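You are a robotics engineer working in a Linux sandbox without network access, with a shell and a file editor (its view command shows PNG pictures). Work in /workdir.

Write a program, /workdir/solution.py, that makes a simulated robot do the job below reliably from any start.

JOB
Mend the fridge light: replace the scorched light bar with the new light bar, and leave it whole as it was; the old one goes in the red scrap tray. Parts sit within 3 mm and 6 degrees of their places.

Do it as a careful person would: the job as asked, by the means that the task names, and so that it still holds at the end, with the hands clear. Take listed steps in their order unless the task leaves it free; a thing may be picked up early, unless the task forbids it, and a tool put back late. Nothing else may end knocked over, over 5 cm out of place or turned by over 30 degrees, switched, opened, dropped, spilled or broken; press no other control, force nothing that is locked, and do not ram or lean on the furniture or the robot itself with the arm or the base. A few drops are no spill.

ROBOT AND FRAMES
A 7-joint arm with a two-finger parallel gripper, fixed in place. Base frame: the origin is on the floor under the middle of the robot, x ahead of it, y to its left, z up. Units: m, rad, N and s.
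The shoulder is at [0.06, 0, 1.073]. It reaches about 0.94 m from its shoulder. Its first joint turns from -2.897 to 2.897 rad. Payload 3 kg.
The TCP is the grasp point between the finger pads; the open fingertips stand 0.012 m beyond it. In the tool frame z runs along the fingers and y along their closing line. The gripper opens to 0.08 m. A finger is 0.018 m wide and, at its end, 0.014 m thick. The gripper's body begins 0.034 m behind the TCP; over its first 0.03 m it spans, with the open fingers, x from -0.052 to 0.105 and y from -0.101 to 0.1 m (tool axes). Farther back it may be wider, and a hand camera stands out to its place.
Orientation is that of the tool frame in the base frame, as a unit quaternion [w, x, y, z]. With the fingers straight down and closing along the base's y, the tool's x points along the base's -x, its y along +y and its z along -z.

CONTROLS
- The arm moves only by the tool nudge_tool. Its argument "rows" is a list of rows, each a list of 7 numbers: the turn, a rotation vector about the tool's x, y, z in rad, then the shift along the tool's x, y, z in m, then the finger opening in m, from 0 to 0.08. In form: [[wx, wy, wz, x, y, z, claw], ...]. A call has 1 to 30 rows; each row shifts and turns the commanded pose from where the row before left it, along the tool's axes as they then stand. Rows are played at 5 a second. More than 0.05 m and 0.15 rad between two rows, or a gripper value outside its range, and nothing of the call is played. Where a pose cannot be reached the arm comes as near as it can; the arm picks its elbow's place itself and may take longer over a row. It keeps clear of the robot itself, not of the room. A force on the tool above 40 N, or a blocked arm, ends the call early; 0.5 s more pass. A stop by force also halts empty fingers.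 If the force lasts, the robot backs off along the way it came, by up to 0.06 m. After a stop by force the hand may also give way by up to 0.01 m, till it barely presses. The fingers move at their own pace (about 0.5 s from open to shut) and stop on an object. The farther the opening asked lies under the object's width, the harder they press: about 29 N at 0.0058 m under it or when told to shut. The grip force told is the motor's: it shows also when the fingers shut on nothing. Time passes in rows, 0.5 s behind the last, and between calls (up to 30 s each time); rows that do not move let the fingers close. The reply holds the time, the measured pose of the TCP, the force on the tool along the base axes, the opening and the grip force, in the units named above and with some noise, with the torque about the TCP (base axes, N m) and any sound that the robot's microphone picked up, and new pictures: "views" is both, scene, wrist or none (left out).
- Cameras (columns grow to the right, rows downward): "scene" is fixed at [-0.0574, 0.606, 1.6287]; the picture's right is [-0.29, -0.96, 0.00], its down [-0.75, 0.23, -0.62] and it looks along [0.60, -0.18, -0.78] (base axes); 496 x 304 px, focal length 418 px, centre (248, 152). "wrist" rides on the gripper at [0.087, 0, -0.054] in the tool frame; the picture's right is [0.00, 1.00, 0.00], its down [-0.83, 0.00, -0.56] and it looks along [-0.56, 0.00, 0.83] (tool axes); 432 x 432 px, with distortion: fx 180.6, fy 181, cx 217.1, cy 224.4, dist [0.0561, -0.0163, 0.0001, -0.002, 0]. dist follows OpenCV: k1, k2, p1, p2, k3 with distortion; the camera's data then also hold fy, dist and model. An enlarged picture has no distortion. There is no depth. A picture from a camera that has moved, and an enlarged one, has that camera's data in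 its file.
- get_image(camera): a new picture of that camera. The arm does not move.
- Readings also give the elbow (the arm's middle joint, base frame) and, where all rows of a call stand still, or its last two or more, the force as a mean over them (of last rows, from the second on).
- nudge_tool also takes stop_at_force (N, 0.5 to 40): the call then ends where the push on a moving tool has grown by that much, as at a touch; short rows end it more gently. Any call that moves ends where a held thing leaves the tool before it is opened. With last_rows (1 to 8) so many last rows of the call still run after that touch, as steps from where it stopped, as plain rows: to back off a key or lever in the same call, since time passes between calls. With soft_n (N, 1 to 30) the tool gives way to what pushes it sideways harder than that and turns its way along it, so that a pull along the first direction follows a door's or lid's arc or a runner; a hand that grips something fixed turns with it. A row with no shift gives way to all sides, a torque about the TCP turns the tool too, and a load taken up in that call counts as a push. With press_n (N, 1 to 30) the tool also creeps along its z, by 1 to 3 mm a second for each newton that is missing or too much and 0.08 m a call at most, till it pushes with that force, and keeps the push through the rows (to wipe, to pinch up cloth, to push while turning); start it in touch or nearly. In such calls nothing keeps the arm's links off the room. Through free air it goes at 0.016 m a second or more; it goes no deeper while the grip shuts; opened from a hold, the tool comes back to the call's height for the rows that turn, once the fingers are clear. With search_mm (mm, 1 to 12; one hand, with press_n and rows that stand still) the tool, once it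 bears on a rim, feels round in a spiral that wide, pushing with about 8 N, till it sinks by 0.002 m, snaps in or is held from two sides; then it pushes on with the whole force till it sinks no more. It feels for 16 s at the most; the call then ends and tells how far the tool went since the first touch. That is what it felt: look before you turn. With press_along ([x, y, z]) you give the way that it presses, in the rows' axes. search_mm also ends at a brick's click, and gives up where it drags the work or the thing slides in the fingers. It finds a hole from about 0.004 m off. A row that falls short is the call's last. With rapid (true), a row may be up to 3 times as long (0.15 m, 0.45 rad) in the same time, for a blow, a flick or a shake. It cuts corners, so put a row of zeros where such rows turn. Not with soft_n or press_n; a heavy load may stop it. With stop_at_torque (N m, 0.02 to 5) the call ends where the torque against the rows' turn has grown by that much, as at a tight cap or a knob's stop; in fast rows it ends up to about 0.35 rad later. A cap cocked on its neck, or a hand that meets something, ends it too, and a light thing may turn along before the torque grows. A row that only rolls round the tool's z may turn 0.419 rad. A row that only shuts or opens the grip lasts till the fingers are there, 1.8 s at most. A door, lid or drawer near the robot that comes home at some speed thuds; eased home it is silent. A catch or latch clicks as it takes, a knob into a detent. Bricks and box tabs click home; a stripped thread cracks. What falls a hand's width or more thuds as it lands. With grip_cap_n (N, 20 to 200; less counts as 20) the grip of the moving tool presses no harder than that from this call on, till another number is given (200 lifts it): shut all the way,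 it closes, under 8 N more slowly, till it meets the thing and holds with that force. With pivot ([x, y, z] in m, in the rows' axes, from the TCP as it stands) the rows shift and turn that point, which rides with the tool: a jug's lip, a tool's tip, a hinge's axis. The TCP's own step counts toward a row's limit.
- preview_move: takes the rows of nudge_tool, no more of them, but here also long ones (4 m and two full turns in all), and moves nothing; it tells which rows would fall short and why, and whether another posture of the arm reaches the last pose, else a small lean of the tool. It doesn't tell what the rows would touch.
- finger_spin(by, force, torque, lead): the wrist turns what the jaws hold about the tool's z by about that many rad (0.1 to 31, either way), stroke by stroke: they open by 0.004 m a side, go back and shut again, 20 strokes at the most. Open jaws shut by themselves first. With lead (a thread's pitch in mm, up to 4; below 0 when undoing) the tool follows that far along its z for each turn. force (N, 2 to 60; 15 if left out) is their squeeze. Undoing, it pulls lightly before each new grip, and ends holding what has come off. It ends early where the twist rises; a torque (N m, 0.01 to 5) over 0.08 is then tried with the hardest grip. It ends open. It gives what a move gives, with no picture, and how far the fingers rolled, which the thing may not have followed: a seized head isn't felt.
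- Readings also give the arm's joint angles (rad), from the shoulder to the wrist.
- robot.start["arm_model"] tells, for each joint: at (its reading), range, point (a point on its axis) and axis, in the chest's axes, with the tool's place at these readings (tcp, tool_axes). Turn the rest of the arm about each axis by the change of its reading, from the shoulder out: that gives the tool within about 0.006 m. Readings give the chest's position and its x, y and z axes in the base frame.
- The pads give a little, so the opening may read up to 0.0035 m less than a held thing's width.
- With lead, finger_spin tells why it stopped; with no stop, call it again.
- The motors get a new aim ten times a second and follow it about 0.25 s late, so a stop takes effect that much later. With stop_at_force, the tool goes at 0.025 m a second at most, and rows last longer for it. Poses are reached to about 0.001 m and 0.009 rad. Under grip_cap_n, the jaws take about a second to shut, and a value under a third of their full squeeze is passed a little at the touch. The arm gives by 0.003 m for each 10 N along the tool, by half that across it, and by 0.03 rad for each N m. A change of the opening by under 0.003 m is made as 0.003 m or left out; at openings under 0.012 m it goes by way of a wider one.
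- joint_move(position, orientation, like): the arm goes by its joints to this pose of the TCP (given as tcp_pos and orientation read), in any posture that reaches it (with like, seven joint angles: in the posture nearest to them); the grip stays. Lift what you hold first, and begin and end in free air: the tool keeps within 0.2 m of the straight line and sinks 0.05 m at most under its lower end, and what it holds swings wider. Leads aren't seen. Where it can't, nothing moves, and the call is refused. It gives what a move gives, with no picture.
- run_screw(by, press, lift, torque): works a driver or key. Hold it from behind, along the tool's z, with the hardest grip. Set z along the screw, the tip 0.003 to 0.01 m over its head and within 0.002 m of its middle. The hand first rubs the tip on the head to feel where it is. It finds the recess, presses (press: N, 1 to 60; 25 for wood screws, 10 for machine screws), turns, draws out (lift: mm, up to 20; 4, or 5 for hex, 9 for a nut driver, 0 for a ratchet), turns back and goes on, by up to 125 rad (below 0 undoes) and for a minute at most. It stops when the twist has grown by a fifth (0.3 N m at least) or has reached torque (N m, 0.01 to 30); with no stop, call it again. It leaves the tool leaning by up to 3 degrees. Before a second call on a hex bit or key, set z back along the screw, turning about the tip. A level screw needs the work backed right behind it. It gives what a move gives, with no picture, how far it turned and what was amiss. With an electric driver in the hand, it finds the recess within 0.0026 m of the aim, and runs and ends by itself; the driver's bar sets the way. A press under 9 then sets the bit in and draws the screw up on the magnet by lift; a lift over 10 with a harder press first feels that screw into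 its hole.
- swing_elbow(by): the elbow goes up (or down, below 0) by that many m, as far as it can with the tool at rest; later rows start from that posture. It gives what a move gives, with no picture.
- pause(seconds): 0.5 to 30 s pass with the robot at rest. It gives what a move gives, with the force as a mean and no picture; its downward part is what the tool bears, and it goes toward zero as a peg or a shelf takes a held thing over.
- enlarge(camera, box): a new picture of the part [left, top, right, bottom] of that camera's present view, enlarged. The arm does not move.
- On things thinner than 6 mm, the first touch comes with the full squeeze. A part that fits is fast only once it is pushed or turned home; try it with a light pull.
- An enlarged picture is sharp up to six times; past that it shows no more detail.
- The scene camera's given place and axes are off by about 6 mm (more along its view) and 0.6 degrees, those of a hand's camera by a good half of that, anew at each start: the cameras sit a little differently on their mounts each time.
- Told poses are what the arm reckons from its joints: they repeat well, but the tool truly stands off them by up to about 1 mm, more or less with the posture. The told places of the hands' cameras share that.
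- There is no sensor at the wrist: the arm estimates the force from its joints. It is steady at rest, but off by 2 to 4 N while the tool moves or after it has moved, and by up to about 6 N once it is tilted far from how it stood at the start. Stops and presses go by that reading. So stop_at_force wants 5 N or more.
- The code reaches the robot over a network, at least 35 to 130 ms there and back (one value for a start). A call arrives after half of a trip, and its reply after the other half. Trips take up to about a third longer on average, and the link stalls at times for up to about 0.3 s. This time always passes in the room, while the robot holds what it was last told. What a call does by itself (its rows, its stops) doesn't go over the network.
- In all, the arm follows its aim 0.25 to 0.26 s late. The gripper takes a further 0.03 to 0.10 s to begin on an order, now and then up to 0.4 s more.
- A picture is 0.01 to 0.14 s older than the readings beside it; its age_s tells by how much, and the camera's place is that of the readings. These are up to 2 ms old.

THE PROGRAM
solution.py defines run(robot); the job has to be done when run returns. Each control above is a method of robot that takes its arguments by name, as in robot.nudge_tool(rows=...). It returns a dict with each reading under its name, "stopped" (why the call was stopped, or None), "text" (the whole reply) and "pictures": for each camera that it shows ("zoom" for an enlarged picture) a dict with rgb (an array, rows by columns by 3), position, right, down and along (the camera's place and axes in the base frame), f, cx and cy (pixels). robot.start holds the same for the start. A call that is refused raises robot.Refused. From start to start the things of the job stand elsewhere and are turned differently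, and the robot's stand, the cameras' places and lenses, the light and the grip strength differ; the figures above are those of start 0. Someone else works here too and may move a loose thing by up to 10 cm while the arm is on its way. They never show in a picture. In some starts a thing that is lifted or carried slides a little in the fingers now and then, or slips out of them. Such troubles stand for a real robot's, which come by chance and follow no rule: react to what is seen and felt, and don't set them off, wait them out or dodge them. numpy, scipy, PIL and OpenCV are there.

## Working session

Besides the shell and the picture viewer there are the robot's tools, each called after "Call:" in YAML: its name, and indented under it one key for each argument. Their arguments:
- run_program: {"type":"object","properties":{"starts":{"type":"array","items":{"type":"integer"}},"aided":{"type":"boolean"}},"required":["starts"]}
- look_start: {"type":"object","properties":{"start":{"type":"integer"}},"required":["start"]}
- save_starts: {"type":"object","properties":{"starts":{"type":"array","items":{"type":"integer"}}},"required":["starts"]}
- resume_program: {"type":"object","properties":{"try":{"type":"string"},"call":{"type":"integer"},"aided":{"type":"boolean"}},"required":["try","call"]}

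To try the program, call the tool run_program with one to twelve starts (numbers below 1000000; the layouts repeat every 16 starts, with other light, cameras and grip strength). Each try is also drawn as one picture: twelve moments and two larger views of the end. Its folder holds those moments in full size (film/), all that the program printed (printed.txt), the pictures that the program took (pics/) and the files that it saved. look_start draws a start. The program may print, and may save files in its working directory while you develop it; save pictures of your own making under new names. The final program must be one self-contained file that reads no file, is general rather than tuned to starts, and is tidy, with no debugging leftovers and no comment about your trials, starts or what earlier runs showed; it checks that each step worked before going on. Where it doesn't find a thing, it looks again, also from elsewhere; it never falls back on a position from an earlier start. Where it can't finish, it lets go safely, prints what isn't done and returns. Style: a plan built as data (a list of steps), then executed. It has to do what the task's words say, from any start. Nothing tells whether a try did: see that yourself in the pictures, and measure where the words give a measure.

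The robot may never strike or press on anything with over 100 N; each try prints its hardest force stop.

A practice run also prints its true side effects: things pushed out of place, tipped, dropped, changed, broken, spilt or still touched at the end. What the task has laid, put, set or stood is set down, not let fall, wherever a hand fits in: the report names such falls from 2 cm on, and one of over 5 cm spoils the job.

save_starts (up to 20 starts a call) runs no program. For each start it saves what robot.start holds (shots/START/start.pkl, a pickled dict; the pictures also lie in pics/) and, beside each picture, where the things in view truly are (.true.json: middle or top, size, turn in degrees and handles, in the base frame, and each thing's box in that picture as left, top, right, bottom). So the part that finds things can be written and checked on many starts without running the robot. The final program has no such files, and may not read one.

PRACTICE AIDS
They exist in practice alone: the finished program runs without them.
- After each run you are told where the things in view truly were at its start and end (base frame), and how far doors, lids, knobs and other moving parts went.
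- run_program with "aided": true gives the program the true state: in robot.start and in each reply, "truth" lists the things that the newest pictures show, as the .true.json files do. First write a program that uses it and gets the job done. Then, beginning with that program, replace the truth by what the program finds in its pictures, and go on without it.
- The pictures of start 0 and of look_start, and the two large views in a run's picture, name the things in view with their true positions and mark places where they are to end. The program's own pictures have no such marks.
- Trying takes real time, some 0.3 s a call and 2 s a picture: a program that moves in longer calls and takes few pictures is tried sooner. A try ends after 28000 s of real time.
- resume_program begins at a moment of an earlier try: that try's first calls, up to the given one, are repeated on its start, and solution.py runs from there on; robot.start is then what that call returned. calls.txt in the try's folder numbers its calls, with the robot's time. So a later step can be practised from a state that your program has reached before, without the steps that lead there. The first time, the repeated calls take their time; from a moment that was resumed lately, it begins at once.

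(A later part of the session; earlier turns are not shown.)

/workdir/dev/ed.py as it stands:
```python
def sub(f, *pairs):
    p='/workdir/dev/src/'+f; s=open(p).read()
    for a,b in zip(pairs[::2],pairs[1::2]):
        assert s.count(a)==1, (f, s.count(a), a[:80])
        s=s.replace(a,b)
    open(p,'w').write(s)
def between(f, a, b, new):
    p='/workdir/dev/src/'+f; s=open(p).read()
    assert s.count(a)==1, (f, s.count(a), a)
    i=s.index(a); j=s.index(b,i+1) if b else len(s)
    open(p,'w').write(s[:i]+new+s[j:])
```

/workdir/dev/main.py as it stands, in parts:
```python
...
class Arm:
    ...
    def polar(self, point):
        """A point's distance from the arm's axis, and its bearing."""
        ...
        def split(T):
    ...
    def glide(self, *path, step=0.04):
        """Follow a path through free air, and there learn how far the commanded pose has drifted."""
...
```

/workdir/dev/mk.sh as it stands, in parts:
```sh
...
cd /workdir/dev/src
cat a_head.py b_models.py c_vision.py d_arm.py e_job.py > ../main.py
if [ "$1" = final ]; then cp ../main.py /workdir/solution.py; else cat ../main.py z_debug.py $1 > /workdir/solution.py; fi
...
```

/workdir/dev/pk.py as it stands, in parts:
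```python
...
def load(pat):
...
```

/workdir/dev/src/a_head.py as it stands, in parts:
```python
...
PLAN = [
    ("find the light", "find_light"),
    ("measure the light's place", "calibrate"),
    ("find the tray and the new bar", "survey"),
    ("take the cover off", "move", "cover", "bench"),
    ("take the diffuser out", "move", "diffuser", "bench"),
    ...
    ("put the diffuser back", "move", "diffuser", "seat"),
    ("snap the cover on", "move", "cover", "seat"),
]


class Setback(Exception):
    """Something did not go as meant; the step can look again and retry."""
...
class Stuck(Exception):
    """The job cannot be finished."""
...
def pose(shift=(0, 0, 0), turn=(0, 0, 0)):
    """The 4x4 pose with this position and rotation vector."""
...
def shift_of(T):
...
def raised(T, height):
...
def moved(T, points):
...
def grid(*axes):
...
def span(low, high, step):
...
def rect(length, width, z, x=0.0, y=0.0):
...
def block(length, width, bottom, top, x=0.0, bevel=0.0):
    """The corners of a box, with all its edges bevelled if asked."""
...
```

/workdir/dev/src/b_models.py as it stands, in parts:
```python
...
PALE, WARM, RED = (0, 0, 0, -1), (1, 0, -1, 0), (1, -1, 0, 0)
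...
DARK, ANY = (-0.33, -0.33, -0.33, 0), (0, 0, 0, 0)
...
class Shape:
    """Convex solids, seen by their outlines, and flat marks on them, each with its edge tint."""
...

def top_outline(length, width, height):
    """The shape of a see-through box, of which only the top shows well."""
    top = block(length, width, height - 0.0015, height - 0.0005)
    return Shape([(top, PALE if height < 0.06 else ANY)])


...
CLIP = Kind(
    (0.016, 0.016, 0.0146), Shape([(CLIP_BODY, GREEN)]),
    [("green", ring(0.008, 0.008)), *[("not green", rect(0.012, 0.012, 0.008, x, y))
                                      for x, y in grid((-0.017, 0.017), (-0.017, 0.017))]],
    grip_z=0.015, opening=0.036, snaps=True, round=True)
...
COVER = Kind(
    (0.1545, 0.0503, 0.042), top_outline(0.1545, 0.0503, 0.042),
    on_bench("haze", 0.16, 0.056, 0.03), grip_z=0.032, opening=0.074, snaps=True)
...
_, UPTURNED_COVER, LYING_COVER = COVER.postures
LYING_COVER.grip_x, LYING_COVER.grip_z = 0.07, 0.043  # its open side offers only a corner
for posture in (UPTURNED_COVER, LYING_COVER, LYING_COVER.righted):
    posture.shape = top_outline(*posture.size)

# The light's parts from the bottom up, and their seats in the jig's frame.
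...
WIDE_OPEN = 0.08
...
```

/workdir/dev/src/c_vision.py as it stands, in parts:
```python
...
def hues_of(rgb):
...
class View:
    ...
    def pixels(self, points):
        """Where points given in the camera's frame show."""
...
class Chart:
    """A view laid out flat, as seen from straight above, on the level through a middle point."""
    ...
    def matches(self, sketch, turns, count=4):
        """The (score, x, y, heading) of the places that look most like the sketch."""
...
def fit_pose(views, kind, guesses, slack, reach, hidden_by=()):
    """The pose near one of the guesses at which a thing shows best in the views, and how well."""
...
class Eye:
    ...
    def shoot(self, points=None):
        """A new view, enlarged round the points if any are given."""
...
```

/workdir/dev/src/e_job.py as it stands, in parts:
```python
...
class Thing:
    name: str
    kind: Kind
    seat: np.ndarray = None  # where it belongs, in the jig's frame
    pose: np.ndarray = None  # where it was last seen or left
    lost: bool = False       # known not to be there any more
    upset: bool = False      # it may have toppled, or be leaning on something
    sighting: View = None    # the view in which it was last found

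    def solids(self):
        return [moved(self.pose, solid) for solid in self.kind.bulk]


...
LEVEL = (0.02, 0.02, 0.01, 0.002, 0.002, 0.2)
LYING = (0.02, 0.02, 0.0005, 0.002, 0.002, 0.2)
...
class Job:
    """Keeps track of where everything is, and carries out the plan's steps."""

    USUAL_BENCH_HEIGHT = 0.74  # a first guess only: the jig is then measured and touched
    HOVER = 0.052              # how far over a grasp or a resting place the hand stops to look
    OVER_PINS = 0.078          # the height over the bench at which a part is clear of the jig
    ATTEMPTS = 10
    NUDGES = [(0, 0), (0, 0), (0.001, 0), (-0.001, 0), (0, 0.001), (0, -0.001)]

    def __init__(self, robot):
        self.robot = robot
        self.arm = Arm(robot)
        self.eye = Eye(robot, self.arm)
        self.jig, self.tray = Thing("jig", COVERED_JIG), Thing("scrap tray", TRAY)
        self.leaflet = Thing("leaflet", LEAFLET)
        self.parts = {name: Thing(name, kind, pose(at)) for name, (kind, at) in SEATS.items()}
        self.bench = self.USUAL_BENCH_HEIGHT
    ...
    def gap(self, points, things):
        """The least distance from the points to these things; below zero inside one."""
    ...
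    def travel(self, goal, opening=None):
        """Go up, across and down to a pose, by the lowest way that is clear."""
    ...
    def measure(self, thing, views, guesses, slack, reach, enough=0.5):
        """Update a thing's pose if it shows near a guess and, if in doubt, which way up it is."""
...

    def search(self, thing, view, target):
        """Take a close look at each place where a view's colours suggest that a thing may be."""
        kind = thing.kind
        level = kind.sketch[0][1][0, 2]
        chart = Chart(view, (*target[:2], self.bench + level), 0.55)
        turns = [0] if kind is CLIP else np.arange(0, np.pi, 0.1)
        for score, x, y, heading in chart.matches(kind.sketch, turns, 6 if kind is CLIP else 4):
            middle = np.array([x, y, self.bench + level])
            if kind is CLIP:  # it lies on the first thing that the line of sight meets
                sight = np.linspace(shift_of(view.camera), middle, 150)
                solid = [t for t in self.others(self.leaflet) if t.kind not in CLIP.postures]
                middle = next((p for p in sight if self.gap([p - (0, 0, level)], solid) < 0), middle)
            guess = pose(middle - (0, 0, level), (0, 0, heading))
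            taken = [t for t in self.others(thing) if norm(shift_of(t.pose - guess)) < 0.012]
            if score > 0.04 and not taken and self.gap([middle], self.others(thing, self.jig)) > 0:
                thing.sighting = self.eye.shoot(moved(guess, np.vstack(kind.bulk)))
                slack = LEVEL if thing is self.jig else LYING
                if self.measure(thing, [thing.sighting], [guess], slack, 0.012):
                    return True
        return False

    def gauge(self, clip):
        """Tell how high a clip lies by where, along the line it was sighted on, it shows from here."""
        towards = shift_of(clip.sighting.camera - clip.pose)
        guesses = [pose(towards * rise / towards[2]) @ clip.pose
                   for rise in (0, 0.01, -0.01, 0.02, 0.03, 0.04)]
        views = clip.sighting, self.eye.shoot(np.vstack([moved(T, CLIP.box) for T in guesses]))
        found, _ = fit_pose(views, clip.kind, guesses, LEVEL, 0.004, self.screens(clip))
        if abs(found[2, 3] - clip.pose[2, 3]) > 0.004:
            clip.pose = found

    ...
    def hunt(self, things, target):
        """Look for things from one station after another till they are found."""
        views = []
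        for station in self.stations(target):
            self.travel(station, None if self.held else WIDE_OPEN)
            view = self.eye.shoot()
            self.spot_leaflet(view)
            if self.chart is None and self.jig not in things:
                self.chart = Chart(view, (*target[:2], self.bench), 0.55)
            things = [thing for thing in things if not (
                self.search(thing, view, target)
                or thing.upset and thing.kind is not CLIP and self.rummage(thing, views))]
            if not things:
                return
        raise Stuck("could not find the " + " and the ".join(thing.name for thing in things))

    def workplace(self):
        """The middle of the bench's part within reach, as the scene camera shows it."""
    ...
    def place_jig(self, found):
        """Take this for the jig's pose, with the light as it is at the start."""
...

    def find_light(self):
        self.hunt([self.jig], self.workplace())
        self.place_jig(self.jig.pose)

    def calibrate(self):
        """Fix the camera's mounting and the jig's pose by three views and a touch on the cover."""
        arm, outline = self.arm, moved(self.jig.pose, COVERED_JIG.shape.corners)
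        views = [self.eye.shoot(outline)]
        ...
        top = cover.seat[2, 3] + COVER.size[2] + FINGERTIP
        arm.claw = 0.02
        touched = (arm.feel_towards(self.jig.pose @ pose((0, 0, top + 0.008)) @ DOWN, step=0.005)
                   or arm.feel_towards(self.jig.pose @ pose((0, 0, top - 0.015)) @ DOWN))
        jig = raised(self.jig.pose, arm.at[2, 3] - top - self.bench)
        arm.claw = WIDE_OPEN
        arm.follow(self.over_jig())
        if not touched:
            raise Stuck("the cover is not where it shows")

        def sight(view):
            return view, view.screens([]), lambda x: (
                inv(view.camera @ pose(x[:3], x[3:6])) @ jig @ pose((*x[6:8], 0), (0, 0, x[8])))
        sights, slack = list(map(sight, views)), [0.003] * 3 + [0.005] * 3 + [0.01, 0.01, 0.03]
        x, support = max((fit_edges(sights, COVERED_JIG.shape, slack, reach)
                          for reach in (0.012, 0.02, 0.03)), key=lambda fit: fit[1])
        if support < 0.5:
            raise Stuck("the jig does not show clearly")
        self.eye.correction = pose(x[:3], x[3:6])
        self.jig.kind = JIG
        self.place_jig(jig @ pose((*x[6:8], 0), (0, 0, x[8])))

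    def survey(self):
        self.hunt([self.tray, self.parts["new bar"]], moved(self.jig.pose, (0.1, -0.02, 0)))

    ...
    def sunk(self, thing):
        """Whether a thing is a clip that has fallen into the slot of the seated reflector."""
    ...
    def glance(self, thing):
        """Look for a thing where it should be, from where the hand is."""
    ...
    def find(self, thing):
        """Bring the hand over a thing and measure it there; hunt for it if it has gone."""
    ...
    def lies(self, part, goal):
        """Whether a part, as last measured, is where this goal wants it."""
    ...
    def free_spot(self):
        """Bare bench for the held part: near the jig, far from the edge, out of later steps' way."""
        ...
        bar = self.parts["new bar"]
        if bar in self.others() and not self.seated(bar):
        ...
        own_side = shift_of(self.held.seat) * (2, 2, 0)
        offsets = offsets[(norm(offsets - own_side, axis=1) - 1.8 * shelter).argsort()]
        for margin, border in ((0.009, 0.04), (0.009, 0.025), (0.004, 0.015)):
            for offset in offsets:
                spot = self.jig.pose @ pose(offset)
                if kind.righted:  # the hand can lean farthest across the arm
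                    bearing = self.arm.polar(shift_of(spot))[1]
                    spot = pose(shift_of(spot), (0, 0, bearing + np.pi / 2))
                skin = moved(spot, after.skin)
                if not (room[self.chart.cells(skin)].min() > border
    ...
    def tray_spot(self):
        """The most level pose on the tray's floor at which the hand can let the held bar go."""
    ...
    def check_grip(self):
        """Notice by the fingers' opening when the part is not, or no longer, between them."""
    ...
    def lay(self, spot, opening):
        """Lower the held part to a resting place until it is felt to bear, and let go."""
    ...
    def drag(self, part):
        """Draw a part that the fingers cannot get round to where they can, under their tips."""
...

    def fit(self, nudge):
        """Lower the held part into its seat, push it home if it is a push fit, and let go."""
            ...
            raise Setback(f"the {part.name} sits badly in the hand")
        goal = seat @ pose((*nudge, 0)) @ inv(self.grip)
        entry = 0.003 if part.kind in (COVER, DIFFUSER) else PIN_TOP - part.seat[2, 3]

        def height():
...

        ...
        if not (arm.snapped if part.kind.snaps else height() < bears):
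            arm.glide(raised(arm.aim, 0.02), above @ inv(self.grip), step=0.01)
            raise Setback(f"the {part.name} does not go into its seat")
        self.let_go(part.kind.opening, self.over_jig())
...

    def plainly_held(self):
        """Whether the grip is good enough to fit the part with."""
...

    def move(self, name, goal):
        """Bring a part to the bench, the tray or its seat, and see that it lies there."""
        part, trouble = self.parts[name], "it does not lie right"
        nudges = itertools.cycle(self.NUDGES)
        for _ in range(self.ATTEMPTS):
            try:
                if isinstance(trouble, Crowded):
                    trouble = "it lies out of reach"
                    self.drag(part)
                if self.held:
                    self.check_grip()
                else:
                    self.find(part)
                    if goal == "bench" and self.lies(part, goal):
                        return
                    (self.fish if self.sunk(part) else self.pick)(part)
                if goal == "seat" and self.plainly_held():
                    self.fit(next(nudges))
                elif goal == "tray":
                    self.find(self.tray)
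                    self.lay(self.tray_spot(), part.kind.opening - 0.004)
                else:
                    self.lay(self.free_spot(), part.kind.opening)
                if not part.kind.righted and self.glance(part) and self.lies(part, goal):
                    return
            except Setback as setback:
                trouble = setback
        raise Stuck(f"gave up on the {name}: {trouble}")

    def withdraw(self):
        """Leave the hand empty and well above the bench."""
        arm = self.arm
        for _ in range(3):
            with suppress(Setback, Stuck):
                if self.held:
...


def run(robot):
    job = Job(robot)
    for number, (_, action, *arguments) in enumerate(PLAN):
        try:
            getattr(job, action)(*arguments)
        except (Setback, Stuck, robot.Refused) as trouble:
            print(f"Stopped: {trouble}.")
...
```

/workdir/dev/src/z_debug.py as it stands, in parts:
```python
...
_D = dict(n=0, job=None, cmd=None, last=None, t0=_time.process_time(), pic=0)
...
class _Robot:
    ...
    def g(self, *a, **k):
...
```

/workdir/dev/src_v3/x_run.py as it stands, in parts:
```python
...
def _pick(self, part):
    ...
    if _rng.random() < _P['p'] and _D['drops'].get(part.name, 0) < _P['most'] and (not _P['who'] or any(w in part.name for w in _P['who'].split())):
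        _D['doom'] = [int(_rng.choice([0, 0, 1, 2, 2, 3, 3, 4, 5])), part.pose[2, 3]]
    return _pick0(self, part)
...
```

```bash
cd /workdir && PYTHONPATH=dev python3 - <<'EOF'
from ed import *
sub('a_head.py', '''    ("find the light", "find_light"),
    ("measure the light's place", "calibrate"),
    ("find the tray and the new bar", "survey"),
''', '''    ("find the light and measure its place", "find_light"),
    ("find the tray and the new bar", "survey"),
''',
'''    ("snap the cover on", "move", "cover", "seat"),
]
''', '''    ("snap the cover on", "move", "cover", "seat"),
]
ATTEMPTS = 16  # at each step
''')
sub('e_job.py', '''    def find_light(self):
        self.hunt([self.jig], self.workplace())
        self.place_jig(self.jig.pose)

''', '',
'''    def survey(self):
''', '''    def find_light(self):
        self.hunt([self.jig], self.workplace())
        self.place_jig(self.jig.pose)
        self.calibrate()

    def survey(self):
''',
'''raise Stuck("the cover is not where it shows")''', '''raise Setback("the cover is not where it shows")''',
'''raise Stuck("the jig does not show clearly")''', '''raise Setback("the jig does not show clearly")''',
'''    ATTEMPTS = 10
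    NUDGES = [(0, 0), (0, 0), (0.001, 0), (-0.001, 0), (0, 0.001), (0, -0.001)]
''', '''    NUDGES = [(0, 0), (0, 0), (0.001, 0), (0, 0), (-0.001, 0), (0, 0.001), (0, -0.001)]
''',
'''    sighting: View = None    # the view in which it was last found
''', '''    sighting: View = None    # the view in which it was last found
    misfits: int = 0         # how often it would not go into its seat
''',
'''            self.travel(station, None if self.held else WIDE_OPEN)
            view = self.eye.shoot()
''', '''            try:
                self.travel(station, None if self.held else WIDE_OPEN)
            except Setback:
                if self.held:
                    self.check_grip()
                continue
            view = self.eye.shoot()
''',
'''    def fit(self, nudge):''', '''    def fit(self):''',
'''        goal = seat @ pose((*nudge, 0)) @ inv(self.grip)
''', '''        goal = seat @ pose((*self.NUDGES[part.misfits % len(self.NUDGES)], 0)) @ inv(self.grip)
''',
'''            arm.glide(raised(arm.aim, 0.02), above @ inv(self.grip), step=0.01)
            raise Setback''', '''            part.misfits += 1
            if part.misfits % 3 == 0:  # have it laid down, looked over and taken afresh
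                self.sure, part.upset = False, True
            arm.glide(raised(arm.aim, 0.02), above @ inv(self.grip), step=0.01)
            raise Setback''')
between('e_job.py', '    def move(self, name, goal):', '    def withdraw(self):', '''    def move(self, name, goal):
        """Bring a part to the bench, the tray or its seat, and see that it lies there."""
        part = self.parts[name]
        if self.held:
            self.check_grip()
        else:
            try:
                self.find(part)
                if goal == "bench" and self.lies(part, goal):
                    return
                (self.fish if self.sunk(part) else self.pick)(part)
            except Crowded:
                if goal == "tray" and self.lies(part, goal):
                    return
                self.drag(part)
                raise
        if goal == "seat" and self.plainly_held():
            self.fit()
        elif goal == "tray":
            self.find(self.tray)
            self.lay(self.tray_spot(), part.kind.opening - 0.004)
        else:
            self.lay(self.free_spot(), part.kind.opening)
        if part.kind.righted or not (self.glance(part) and self.lies(part, goal)):
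            raise Setback(f"the {name} does not lie right")

    def carry_out(self, action, *arguments):
        """Do a step of the plan, taking it up again from where things stand after a setback."""
        for _ in range(ATTEMPTS - 1):
            with suppress(Setback):
                return getattr(self, action)(*arguments)
        return getattr(self, action)(*arguments)

''')
sub('e_job.py', '''    for number, (_, action, *arguments) in enumerate(PLAN):
        try:
            getattr(job, action)(*arguments)
''', '''    for number, (_, *step) in enumerate(PLAN):
        try:
            job.carry_out(*step)
''')
EOF
cat > dev/src/x_cover.py <<'EOF'

# ---- only the cover, again and again
PLAN[2:] = [("a", "move", "cover", "bench"), ("b", "move", "cover", "seat")] * 3
Job.seat_for_hand = lambda self, part: self.jig.pose @ part.seat
_co = Job.carry_out
def _co2(self, *a):
    _D['drops'].clear(); return _co(self, *a)
Job.carry_out = _co2
EOF
(cat dev/src/x_drop.py; echo "_P.update(p=1, most=1, who='cover')"; cat dev/src/x_cover.py) | sed 's/\[0, 0, 1, 2, 2, 3, 3, 4, 5\]/[1, 2, 3, 3, 4, 4, 5, 5, 6, 7]/' > dev/src/x_run.py; dev/mk.sh x_run.py
```

```text
1485 dev/main.py
```

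Call:
run_program:
  starts: [108,111]
  aided: true

```text
start 108: the program ran to its end; ended at 462 s after 253 calls; force stops 0; side effects: none; picture: runs/036_start108/film.png
truly, at the start (base frame, m): new light bar middle [0.441, 0.698, 0.746], turned -21.0 degrees; reflector middle [0.237, 0.732, 0.792], turned -45.0 degrees; diffuser middle [0.237, 0.732, 0.802], turned -45.0 degrees; push clip middle [0.197, 0.771, 0.804], turned -45.0 degrees; push clip middle [0.276, 0.692, 0.804], turned -45.0 degrees; light cover middle [0.237, 0.732, 0.795], turned -45.0 degrees; scorched light bar middle [0.237, 0.732, 0.78], turned -45.0 degrees; red scrap tray top [0.546, 0.554, 0.744], turned -123.0 degrees; scrap tray middle [0.546, 0.554, 0.752], turned -123.0 degrees
truly, at the end (base frame, m): new light bar middle [0.441, 0.698, 0.746], turned -21.0 degrees; reflector middle [0.237, 0.732, 0.792], turned -45.0 degrees; diffuser middle [0.237, 0.732, 0.802], turned -45.0 degrees; push clip middle [0.197, 0.771, 0.804], turned -45.0 degrees; push clip middle [0.276, 0.692, 0.804], turned -45.0 degrees; light cover middle [0.237, 0.732, 0.795], turned 135.0 degrees; scorched light bar middle [0.237, 0.732, 0.78], turned -45.0 degrees; red scrap tray top [0.546, 0.554, 0.744], turned -123.0 degrees
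calls 253 pics 76 ['the arm was stopped on its way', 'the cover is not in the hand', 'the arm was stopped on its way', 'the cover is not in the hand', 'the arm was stopped on its way', 'the cover is not in the hand', 'the cover is not in the hand', 'the cover does not lie right', 'the cover does not lie right', 'the arm was stopped on its way', 'the cover is not in the hand', 'the arm was stopped on its way', 'the cover is not in the hand', 'the cover does not lie right', 'the cover does not lie right', 'the arm was stopped on its way', 'the cover is not in the hand']

start 111: the program ran to its end; ended at 485 s after 259 calls; force stops 0; side effects: none; picture: runs/036_start111/film.png
truly, at the start (base frame, m): new light bar middle [0.592, 0.335, 0.746], turned 106.0 degrees; reflector middle [0.485, 0.4, 0.792], turned -90.0 degrees; diffuser middle [0.485, 0.4, 0.802], turned -90.0 degrees; push clip middle [0.485, 0.456, 0.804], turned -90.0 degrees; push clip middle [0.485, 0.344, 0.804], turned -90.0 degrees; light cover middle [0.485, 0.4, 0.795], turned -90.0 degrees; scorched light bar middle [0.485, 0.4, 0.78], turned -90.0 degrees; red scrap tray top [0.649, 0.105, 0.744], turned 16.0 degrees; scrap tray middle [0.649, 0.105, 0.752], turned 16.0 degrees
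truly, at the end (base frame, m): new light bar middle [0.592, 0.335, 0.746], turned 106.0 degrees; reflector middle [0.485, 0.4, 0.792], turned -90.0 degrees; diffuser middle [0.486, 0.4, 0.802], turned -90.0 degrees; push clip middle [0.485, 0.456, 0.804], turned -90.0 degrees; push clip middle [0.485, 0.344, 0.804], turned -90.0 degrees; light cover middle [0.271, 0.411, 0.765], turned 89.0 degrees; scorched light bar middle [0.485, 0.4, 0.78], turned -90.0 degrees; red scrap tray top [0.649, 0.105, 0.744], turned 16.0 degrees
Stopped: there is no room to lay the cover down.
Not done: a; b.
calls 259 pics 87 ['the arm was stopped on its way', 'the cover is not in the hand', 'the cover does not lie right', 'the cover does not lie right', 'the arm was stopped on its way', 'the cover is not in the hand', 'the arm was stopped on its way', 'the cover is not in the hand', 'the arm was stopped on its way', 'the cover is not in the hand', 'the cover does not lie right', 'the cover does not lie right', 'the cover does not lie right', 'the cover does not lie right', 'the arm was stopped on its way', 'the cover is not in the hand', 'there is no room to lay the cover down']
```

```bash
cd /workdir && cat > dev/cv.py <<'EOF'
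import sys,re,glob
# compact story of one part: truth after each picture (when changed), accepted fits, events
key=sys.argv[2] if len(sys.argv)>2 else 'light cover'
a=int(sys.argv[3]) if len(sys.argv)>3 else 0
for f in sorted(glob.glob('/workdir/runs/%s/log.txt'%sys.argv[1])):
    print('==',f.split('/')[-2]); last=None; out=[]; n=0
    for l in open(f):
        m=re.match(r'  #(\d+) ',l)
        if m: n=int(m.group(1))
        if n<a: continue
        if l.startswith('DROP'): print(' '.join(out)); out=['#%d'%n,l.split('|')[0].strip().replace('DROP cover','DROP')]; last=None
        elif ' pic [' in l:
            t=re.search(r"\('%s', \[([^\]]*)\], ([^,]*), (\d+)\)"%key,l)
            if t:
                s='<z%d t%s>'%(round(float(t.group(1).split(',')[2])*1000)-740,t.group(3))
                if s!=last and float(t.group(1).split(',')[2])<0.83: out.append(s); last=s
        elif re.match('(pick|lay|fit|drag|scour|hunt)',l): out.append(l.split()[0])
        elif l.startswith('!!') and 'on its way' not in l and 'not in the hand' not in l and 'lie right' not in l: out.append('!!'+l[10:50].strip()+'!!')
    print(' '.join(out))
EOF
python3 dev/cv.py "036*"
```

```text
== 036_start108
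hunt <z55 t0> hunt pick
#23 DROP -0.3 0.1 78.1 <z58 t4> hunt pick lay <z73 t0> <z21 t0> pick fit
#61 DROP -1.2 -136.7 64.8 hunt <z21 t0> pick fit <z55 t0> pick lay
#90 DROP -0.7 -39.0 76.9 hunt <z21 t180> pick hunt pick lay <z77 t90> pick lay <z21 t0> hunt pick fit
#160 DROP 95.7 -126.7 65.0 hunt <z21 t0> pick fit <z55 t0> pick lay
#189 DROP -0.3 -58.7 78.4 hunt <z21 t180> pick lay <z77 t90> pick lay <z21 t0> hunt pick
#230 DROP 95.9 -127.1 51.1 hunt <z21 t0> pick fit <z55 t0>
== 036_start111
hunt <z55 t0> hunt pick lay
#24 DROP -0.0 -78.6 78.4 hunt pick lay <z77 t90> pick lay <z21 t0> hunt pick fit
#66 DROP 123.3 -127.4 65.3 hunt <z21 t0> hunt pick fit <z55 t0> pick lay
#100 DROP -0.1 -98.2 78.0 hunt <z21 t0> pick lay
#128 DROP 2.6 -120.9 52.9 hunt <z25 t90> pick lay <z77 t90> pick lay hunt pick lay pick lay <z21 t0> hunt pick fit <z55 t0> pick lay
#214 DROP -0.4 -58.8 78.6 hunt <z25 t90> pick !!here is no room to lay the cover down!!
```

```bash
cd /workdir && python3 dev/lg.py 036_start111 216 262 v | cut -c1-190 | tail -42; python3 dev/lg.py 036_start108 93 108 v | cut -c1-190 | grep -v "matches\|LEAF"
```

```text
    matches white [[0.817, 0.675, 0.536, -1.513]]
    fit LEAFLET sup 0.88  at -129.5 193.1 0.0 | -0 0 69  moved 7.4 2.3 0.0 | -0 0 12
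    matches haze [[0.2, 0.464, 0.387, 1.9], [0.184, 0.504, 0.345, 0.0], [0.159, 0.464, 0.417, 1.0], [0.122, 0.477, 0.347, 0.7]]
    fit COVER sup 0.00  at 12.3 -20.5 -0.0 | -0 0 -2813  moved 0.0 0.0 0.0 | 0 0 0
    fit UPTURNED_COVER sup 0.00  at 12.3 -20.5 -0.0 | -0 0 -2813  moved 0.0 0.0 0.0 | 0 0 0
    fit LYING_COVER sup 0.00  at 12.3 -20.5 -0.0 | -0 0 -2813  moved 0.0 0.0 0.0 | 0 0 0
    fit COVER sup 0.00  at 54.8 7.8 -0.0 | -0 0 1579  moved -11.7 -0.0 -0.0 | -0 0 8
    fit UPTURNED_COVER sup 0.00  at 54.8 7.8 -0.0 | -0 0 1579  moved -11.7 -0.0 -0.0 | -0 0 8
    fit LYING_COVER sup 0.00  at 41.2 18.5 0.0 | -0 -0 1624  moved -1.0 13.6 0.0 | -0 -0 54
    fit COVER sup 0.00  at -11.2 -24.2 -0.0 | -0 0 2751  moved -7.4 -0.4 -0.0 | 0 0 181
    fit UPTURNED_COVER sup 0.00  at -11.2 -24.2 -0.0 | -0 0 2751  moved -7.4 -0.4 -0.0 | 0 0 181
    fit LYING_COVER sup 0.00  at -7.7 -27.7 -0.0 | -0 -0 2727  moved -12.4 0.6 -0.0 | -0 0 157
    fit COVER sup 0.00  at 52.3 -8.0 0.0 | 0 -0 2321  moved 0.0 -0.0 0.0 | -0 -0 51
    fit UPTURNED_COVER sup 0.00  at 52.3 -8.0 0.0 | 0 -0 2321  moved 0.0 -0.0 0.0 | -0 -0 51
    fit LYING_COVER sup 0.00  at 52.3 -8.0 -0.0 | 0 0 2270  moved -0.0 -0.0 0.0 | 0 0 -0
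    scour 2.2 s
    fit COVER sup 0.00  at 0.0 0.0 34.0 | 0 0 -0  moved 0.0 0.0 0.0 | 0 0 -0
    fit UPTURNED_COVER sup 0.00  at 0.0 0.0 34.0 | 0 0 -0  moved 0.0 0.0 0.0 | 0 0 -0
    fit LYING_COVER sup 0.00  at 0.0 0.3 34.0 | -5 2 -6  moved 0.0 0.3 0.0 | -5 2 -6
  #246 t429.9 n13  at -29.7 -419.1 379.7 | -1 220 -15  F [0.0, 0.1, -0.2] w80.0/80 g0
    matches white [[0.036, 0.47, 0.353, -1.209]]
    matches haze [[0.277, 0.284, 0.422, 1.4], [0.173, 0.677, 0.72, 0.8], [0.155, 0.284, 0.412, 2.0], [0.135, 0.437, 0.447, 0.9]]
    fit COVER sup 0.14  at -14.2 -209.1 -0.0 | 0 0 3073  moved -9.9 7.0 -0.0 | 0 -0 103
    fit UPTURNED_COVER sup 0.14  at -14.2 -209.1 -0.0 | 0 0 3073  moved -9.9 7.0 -0.0 | 0 -0 103
    fit LYING_COVER sup 1.00  at -10.7 -213.8 0.1 | -0 -0 3129  moved -14.1 11.1 0.1 | -0 0 159
  #249 t436.6 n19  at -80.2 -212.7 95.5 | -2 -804 -14  F [0.4, -2.5, 0.3] w65.9/66 g0
    fit COVER sup 0.30  at -12.7 -216.2 0.1 | -0 -0 3129  moved 1.9 2.5 0.0 | -0 -0 -1
    fit UPTURNED_COVER sup 0.30  at -12.7 -216.2 0.1 | -0 -0 3129  moved 1.9 2.5 0.0 | -0 -0 -1
    fit LYING_COVER sup 0.54  at -10.7 -213.4 0.7 | 0 -1 -13  moved -0.0 -0.4 0.7 | 1 -0 3141
pick cover
  #251 t437.9 n3  at -80.2 -212.8 95.5 | -2 -804 -14  F [0.6, -2.4, 0.1] w65.9/66 g0
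  #252 t440.7 n11 saf6 at -80.4 -212.1 43.4 | -2 -804 -14  F [-0.6, -1.8, 1.4] w65.9/66 g0
  #253 t442.4 n5  at -80.5 -212.0 43.4 | -3 -802 -12  F [-0.8, -1.6, 0.8] w42.0/0 g35
  #254 t443.8 n4  at -80.3 -212.0 96.1 | -3 -802 -12  F [0.2, -2.4, -1.3] w42.0/0 g35
   grip -69.8 -0.3 42.7 | 0 -801 -0
!! Stuck there is no room to lay the cover down
withdraw
  #255 t476.9 n20 saf6 at -81.2 -212.4 43.4 | -2 -800 -14  F [0.0, -2.6, 2.8] w42.0/0 g35 TOUCH
  #256 t477.9 n2  at -80.4 -211.7 43.3 | -2 -800 -14  F [-0.4, -1.9, 1.3] w65.9/66 g0
  #257 t479.0 n3  at -80.2 -211.9 83.3 | -2 -800 -14  F [0.0, -1.6, -0.9] w65.9/66 g0
  #258 t479.8 n1  at -80.3 -212.7 95.9 | -3 -802 -12  F [-0.3, -1.1, -0.4] w65.9/66 g0
  #259 t485.4 n25  at 68.1 -72.7 360.3 | 89 208 -816  F [0.6, 0.6, -0.8] w80.0/80 g0
  #93 t149.4 n2  at -0.3 -58.5 110.7 | 0 0 -2  F [0.6, -0.8, 1.5] w73.8/74 g0
!! Setback the cover is not in the hand
move cover bench
find cover
hunt
  #94 t154.1 n20  at 55.8 -141.3 359.7 | 108 203 -975  F [-1.3, -0.4, -0.2] w79.9/80 g0
    fit COVER sup 0.50  at 10.6 -117.4 0.4 | 1 -0 3048  moved -0.7 -4.6 0.4 | -0 -1 -36
    fit UPTURNED_COVER sup 0.50  at 10.6 -117.4 0.4 | 1 -0 3048  moved -0.7 -4.6 0.4 | -0 -1 -36
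    fit LYING_COVER sup 0.39  at 11.5 -115.2 0.0 | -0 0 -93  moved -1.4 -6.9 0.0 | -0 -0 3106
  #97 t163.2 n30  at 72.4 -123.2 254.4 | 1196 -62 2816  F [-0.5, -2.2, 0.6] w73.8/74 g0
  #98 t165.2 n7  at 73.2 -123.3 78.1 | 1191 -61 2816  F [-0.4, -1.7, 1.2] w73.8/74 g0
    fit COVER sup 0.37  at 11.4 -118.4 0.2 | 1 -0 3047  moved -0.9 0.9 -0.1 | -0 0 -1
    fit UPTURNED_COVER sup 0.37  at 11.4 -118.4 0.2 | 1 -0 3047  moved -0.9 0.9 -0.1 | -0 0 -1
    fit LYING_COVER sup 0.52  at 9.8 -112.8 0.3 | 1 -0 3046  moved 1.3 -4.5 -0.0 | 0 0 -2
pick cover
  #100 t167.2 n5  at 79.6 -119.5 95.5 | 1191 -61 2816  F [0.1, -0.9, 0.8] w65.9/66 g0
  #101 t170.0 n11 saf6 at 79.3 -119.3 43.2 | 1191 -61 2816  F [-1.3, -3.7, -0.3] w65.9/66 g0
  #102 t171.8 n5  at 79.6 -119.3 43.6 | 1194 -58 2807  F [-0.8, -1.7, 0.5] w50.0/0 g34
  #103 t173.0 n2  at 79.6 -119.2 43.5 | 1194 -58 2807  F [-0.9, -1.8, -0.4] w65.9/66 g0
  #104 t174.4 n4  at 79.8 -119.2 95.2 | 1194 -58 2807  F [-0.5, -1.8, 1.9] w65.9/66 g0
!! Setback the cover is not in the hand
move cover bench
find cover
hunt
  #105 t181.1 n30  at 69.6 -181.8 359.9 | 40 49 -1300  F [-0.5, 0.3, 2.1] w79.9/80 g0
  #106 t182.9 n6  at 68.1 -193.3 360.8 | 105 199 -944  F [0.0, -0.1, -0.3] w79.9/80 g0
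    fit COVER sup 0.49  at 9.8 -122.7 0.2 | 1 -0 3019  moved 1.9 -2.2 0.2 | -0 -0 -65
    fit UPTURNED_COVER sup 0.49  at 9.8 -122.7 0.2 | 1 -0 3019  moved 1.9 -2.2 0.2 | -0 -0 -65
    fit LYING_COVER sup 0.37  at 10.2 -129.4 0.0 | 0 0 -123  moved 1.1 4.5 -0.0 | -0 0 3076
```

```bash
cd /workdir && python3 dev/mont.py pics/m1.png 3 1.0 $(ls runs/036_start108/fit/096_*_COVER.jpg | head -1) $(ls runs/036_start108/fit/099_*_COVER.jpg | head -1) runs/036_start108/fit/099_*LYING_COVER.jpg runs/036_start111/fit/248_*LYING_COVER.jpg runs/036_start111/fit/250_*LYING_COVER.jpg $(ls runs/036_start108/fit/*COVER_END.jpg | head -1)
```

```text
(864, 1296, 3)
```

View /workdir/pics/m1.png

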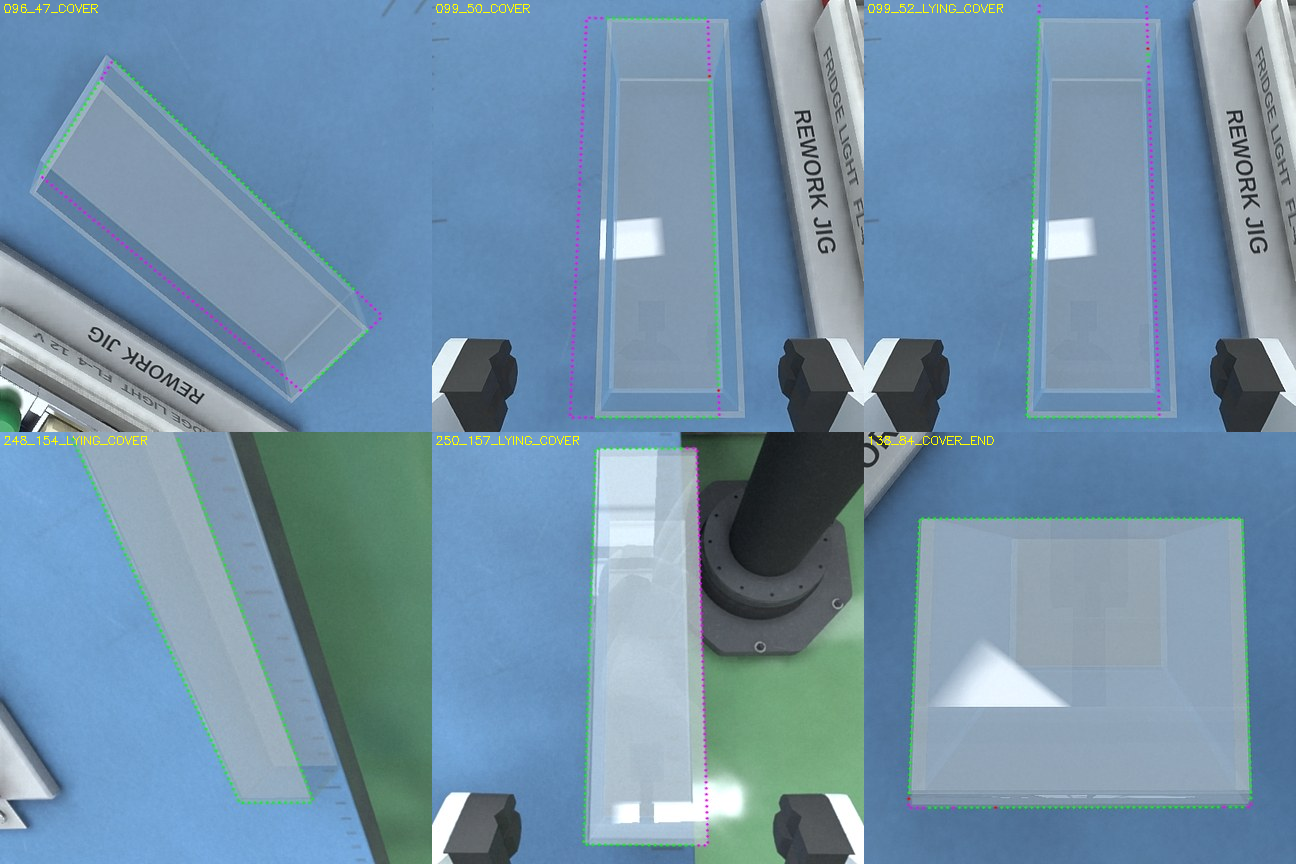

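```bash
cd /workdir && PYTHONPATH=dev python3 - <<'EOF'
from ed import *
sub('b_models.py', '''for posture in (UPTURNED_COVER, LYING_COVER, LYING_COVER.righted):
    posture.shape = top_outline(*posture.size)
''', '''UPTURNED_COVER.shape = Shape([], [(rect(*COVER.size[:2], z), PALE) for z in (0.002, 0.0415)])
for posture in (LYING_COVER, LYING_COVER.righted):
    posture.shape = top_outline(*posture.size, ANY)
''',
'''def top_outline(length, width, height):
    """The shape of a see-through box, of which only the top shows well."""
    top = block(length, width, height - 0.0015, height - 0.0005)
    return Shape([(top, PALE if height < 0.06 else ANY)])
''', '''def top_outline(length, width, height, tint):
    """The shape of a see-through box, of which only the top shows well."""
    return Shape([(block(length, width, height - 0.0015, height - 0.0005), tint)])
''',
'top_outline(0.1545, 0.0503, 0.042),', 'top_outline(0.1545, 0.0503, 0.042, PALE),')
EOF
dev/mk.sh >/dev/null; cd dev; cat > t_c.py <<'EOF'
from pk import *
import os,re
seen=set()
for f in sorted(glob.glob('/workdir/runs/03[36]_*/fit/*_COVER.pk')):
    d=pickle.load(open(f,'rb')); key=(f.split('/')[3],d['n'])
    t=[t for t in d.get('truth') or [] if t['name']=='light cover']
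    if not t or key in seen or t[0]['centre'][2]>0.77 or d['more']: continue
    t=t[0]; g=d['guess']
    if norm(g[:2,3]-t['centre'][:2])>0.035 or d['slack'][0]!=0.02: continue
    seen.add(key)
    if t['tilt']==0 and len(seen)%4: continue
    d=load(f[len('/workdir/runs/'):-3]); out=[]
    gs=[g@pose((0,y,0)) for y in ((0,0.01,-0.01) if d['reach']>0.01 else (0,))]
    for kind in COVER.postures:
        T,s=fit_pose([d['view']],kind,gs,d['slack'],d['reach'],d['hidden'])
        lines = [grid(span(-0.06, 0.06, 0.01), [y], [kind.size[2]]) for y in (-0.0195, 0.0195)]
        at = d['view'].pixels(moved(inv(d['view'].camera) @ T, lines)).astype(np.float32)
        b,_=hues_of(cv2.remap(d['view'].channels[..., :3], at, None, cv2.INTER_LINEAR))
        out.append('%.2f e%4.1f b%.2f'%(s,1000*norm(T[:2,3]-t['centre'][:2]),np.median(b,axis=1).max()))
    print(key[0][4:],key[1],'far ' if d['reach']>0.01 else 'near','tilt %3d'%t['tilt'],' | '.join(out))
EOF
python3 t_c.py
```

```text
start101 188 near tilt   0 1.00 e 0.2 b0.12 | 0.60 e 0.2 b0.12 | 0.53 e 1.5 b0.12
start103 188 near tilt   0 1.00 e 1.2 b0.13 | 0.61 e 1.2 b0.13 | 0.53 e 0.5 b0.13
start106 188 near tilt   0 1.00 e 0.7 b0.12 | 0.60 e 0.6 b0.12 | 0.52 e 2.1 b0.12
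start108 211 near tilt   0 1.00 e 0.4 b0.12 | 0.61 e 0.4 b0.12 | 0.53 e 2.1 b0.12
start108 220 far  tilt 180 0.45 e 3.3 b0.17 | 0.39 e 2.6 b0.17 | 0.34 e 2.7 b0.16
start108 240 far  tilt 180 1.00 e 2.4 b0.24 | 0.82 e 2.8 b0.24 | 0.55 e11.8 b0.24
start108 242 near tilt 180 0.96 e 2.6 b0.28 | 0.79 e 2.7 b0.28 | 0.49 e 3.3 b0.27
start108 251 far  tilt 180 0.97 e 1.5 b0.22 | 0.71 e 0.9 b0.22 | 0.44 e 5.3 b0.22
start108 260 far  tilt 180 0.93 e 1.9 b0.21 | 0.73 e 1.2 b0.21 | 0.19 e 7.2 b0.21
start108 264 near tilt 180 1.00 e 0.7 b0.26 | 0.79 e 0.5 b0.26 | 0.44 e 2.8 b0.22
start108 276 near tilt 180 1.00 e 0.3 b0.28 | 0.77 e 0.3 b0.28 | 0.49 e 3.4 b0.27
start108 278 near tilt 180 1.00 e 0.3 b0.28 | 0.81 e 0.3 b0.28 | 0.49 e 3.1 b0.27
start110 188 near tilt   0 1.00 e 0.7 b0.12 | 0.60 e 0.8 b0.12 | 0.53 e 1.6 b0.13
start108 57 near tilt   0 1.00 e 0.3 b0.12 | 0.61 e 0.2 b0.12 | 0.48 e 2.7 b0.12
start108 96 far  tilt 180 1.00 e 1.0 b0.25 | 0.78 e 0.7 b0.25 | 0.55 e 6.1 b0.25
start108 99 near tilt 180 0.37 e 8.2 b0.27 | 0.25 e 6.9 b0.27 | 0.50 e 3.0 b0.21
start108 108 far  tilt 180 1.00 e 1.0 b0.23 | 0.77 e 0.5 b0.23 | 0.48 e19.2 b0.17
start108 115 far  tilt 180 0.38 e22.1 b0.19 | 0.29 e12.9 b0.21 | 0.58 e30.0 b0.15
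start108 122 far  tilt 180 0.98 e 0.4 b0.19 | 0.88 e 0.3 b0.19 | 0.47 e 3.8 b0.15
start108 125 near tilt 180 1.00 e 0.5 b0.26 | 0.86 e 0.5 b0.26 | 0.80 e 3.1 b0.17
start108 156 near tilt   0 1.00 e 0.4 b0.12 | 0.61 e 0.4 b0.12 | 0.53 e 2.2 b0.12
start108 195 far  tilt 180 1.00 e 0.5 b0.26 | 0.73 e 0.4 b0.26 | 0.37 e 2.1 b0.25
start108 197 near tilt 180 1.00 e 0.9 b0.26 | 0.84 e 0.8 b0.26 | 0.83 e 3.2 b0.17
start108 227 near tilt   0 1.00 e 0.3 b0.12 | 0.61 e 0.4 b0.12 | 0.54 e 2.0 b0.12
start111 58 far  tilt   0 1.00 e 0.6 b0.10 | 0.54 e 0.7 b0.10 | 0.44 e 6.4 b0.10
start111 77 far  tilt   0 1.00 e 0.7 b0.11 | 0.53 e 0.8 b0.11 | 0.43 e 6.3 b0.10
start111 120 far  tilt   0 1.00 e 0.8 b0.12 | 0.54 e 1.0 b0.12 | 0.32 e 4.2 b0.10
start111 134 far  tilt  90 0.39 e 2.1 b0.24 | 0.14 e 7.0 b0.24 | 0.95 e 1.0 b0.13
start111 136 near tilt  90 0.33 e 3.9 b0.21 | 0.30 e 3.8 b0.19 | 0.57 e 0.8 b0.14
start111 159 near tilt 176 0.07 e 1.1 b0.25 | 0.35 e 2.9 b0.26 | 0.78 e 8.1 b0.13
start111 162 far  tilt 176 1.00 e 0.7 b0.23 | 0.80 e 0.7 b0.23 | 0.38 e11.3 b0.20
start111 165 near tilt 176 1.00 e 0.5 b0.26 | 0.87 e 0.6 b0.26 | 0.82 e 3.2 b0.17
start111 188 near tilt   0 0.20 e 1.6 b0.09 | 0.32 e 2.7 b0.09 | 0.86 e14.2 b0.05
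start111 248 far  tilt  90 0.46 e 8.3 b0.29 | 0.08 e12.4 b0.15 | 0.52 e 0.4 b0.20
start111 250 near tilt  90 0.30 e 4.1 b0.12 | 0.19 e 4.1 b0.12 | 0.56 e 0.8 b0.15
```

```bash
cd /workdir && PYTHONPATH=dev python3 - <<'EOF'
from ed import *
sub('b_models.py', '''UPTURNED_COVER.shape = Shape([], [(rect(*COVER.size[:2], z), PALE) for z in (0.002, 0.0415)])
for posture in (LYING_COVER, LYING_COVER.righted):
    posture.shape = top_outline(*posture.size, ANY)
''', '''for posture, tint in ((UPTURNED_COVER, PALE), (LYING_COVER, PALE), (LYING_COVER.righted, ANY)):
    posture.shape = top_outline(*posture.size, tint)
''')
between('e_job.py', '    def search(self, thing, view, target):', '    def gauge(self', '''    def search(self, thing, view, target):
        """Take a close look at each place where a view's colours suggest that a thing may be."""
        kind, others = thing.kind, self.others(thing)
        level = kind.sketch[0][1][0, 2]
        chart = Chart(view, (*target[:2], self.bench + level), 0.55)
        for score, x, y, heading in chart.matches(
                kind.sketch, [0] if kind is CLIP else np.arange(0, np.pi, 0.1), 8):
            guess = pose((x, y, self.bench), (0, 0, heading))
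            if kind is CLIP:  # it lies on the first thing that the line of sight meets
                sight = np.linspace(shift_of(view.camera) - (0, 0, level), shift_of(guess), 150)
                solid = [t for t in self.others(self.leaflet) if t.kind not in CLIP.postures]
                guess = pose(next((p for p in sight if self.gap([p], solid) < 0), sight[-1]))
            if (score > 0.04 and self.gap([moved(guess, (0, 0, level))], others) > 0
                    and all(norm(shift_of(t.pose - guess)) > 0.012 for t in others)):
                thing.sighting = self.eye.shoot(moved(guess, np.vstack(kind.bulk)))
                guesses = [guess @ pose((0, y, 0)) for y in (0, 0.01, -0.01) if kind is COVER or not y]
                slack = LEVEL if thing is self.jig else LYING
                if self.measure(thing, [thing.sighting], guesses, slack, 0.012):
                    return True
        return False

''')
sub('e_job.py', '''        offsets = offsets[(norm(offsets - own_side, axis=1) - 1.8 * shelter).argsort()]
        for margin, border in ((0.009, 0.04), (0.009, 0.025), (0.004, 0.015)):
            for offset in offsets:
                spot = self.jig.pose @ pose(offset)
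                if kind.righted:  # the hand can lean farthest across the arm
                    bearing = self.arm.polar(shift_of(spot))[1]
                    spot = pose(shift_of(spot), (0, 0, bearing + np.pi / 2))
''', '''        slews = np.array([0, 0.7, -0.7] if kind.righted else [0])
        costs = (norm(offsets - own_side, axis=1) - 1.8 * shelter)[:, None] + 0.2 * abs(slews)
        for margin, border in ((0.009, 0.04), (0.009, 0.025), (0.004, 0.015)):
            for index, slew in zip(*np.unravel_index(costs.argsort(axis=None), costs.shape)):
                spot = self.jig.pose @ pose(offsets[index])
                if kind.righted:  # the hand can lean farthest across the arm
                    bearing = self.arm.polar(shift_of(spot))[1]
                    spot = pose(shift_of(spot), (0, 0, bearing + np.pi / 2 + slews[slew]))
''')
EOF
dev/mk.sh x_run.py
```

```text
1485 dev/main.py
```

```bash
cd /workdir && PYTHONPATH=dev python3 - <<'EOF'
from ed import *
sub('e_job.py', '''                   for rise in (0, 0.01, -0.01, 0.02, 0.03, 0.04)]''', '''                   for rise in sorted(span(-0.03, 0.04, 0.01), key=abs)]''')
EOF
dev/mk.sh x_run.py
```

```text
1485 dev/main.py
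```

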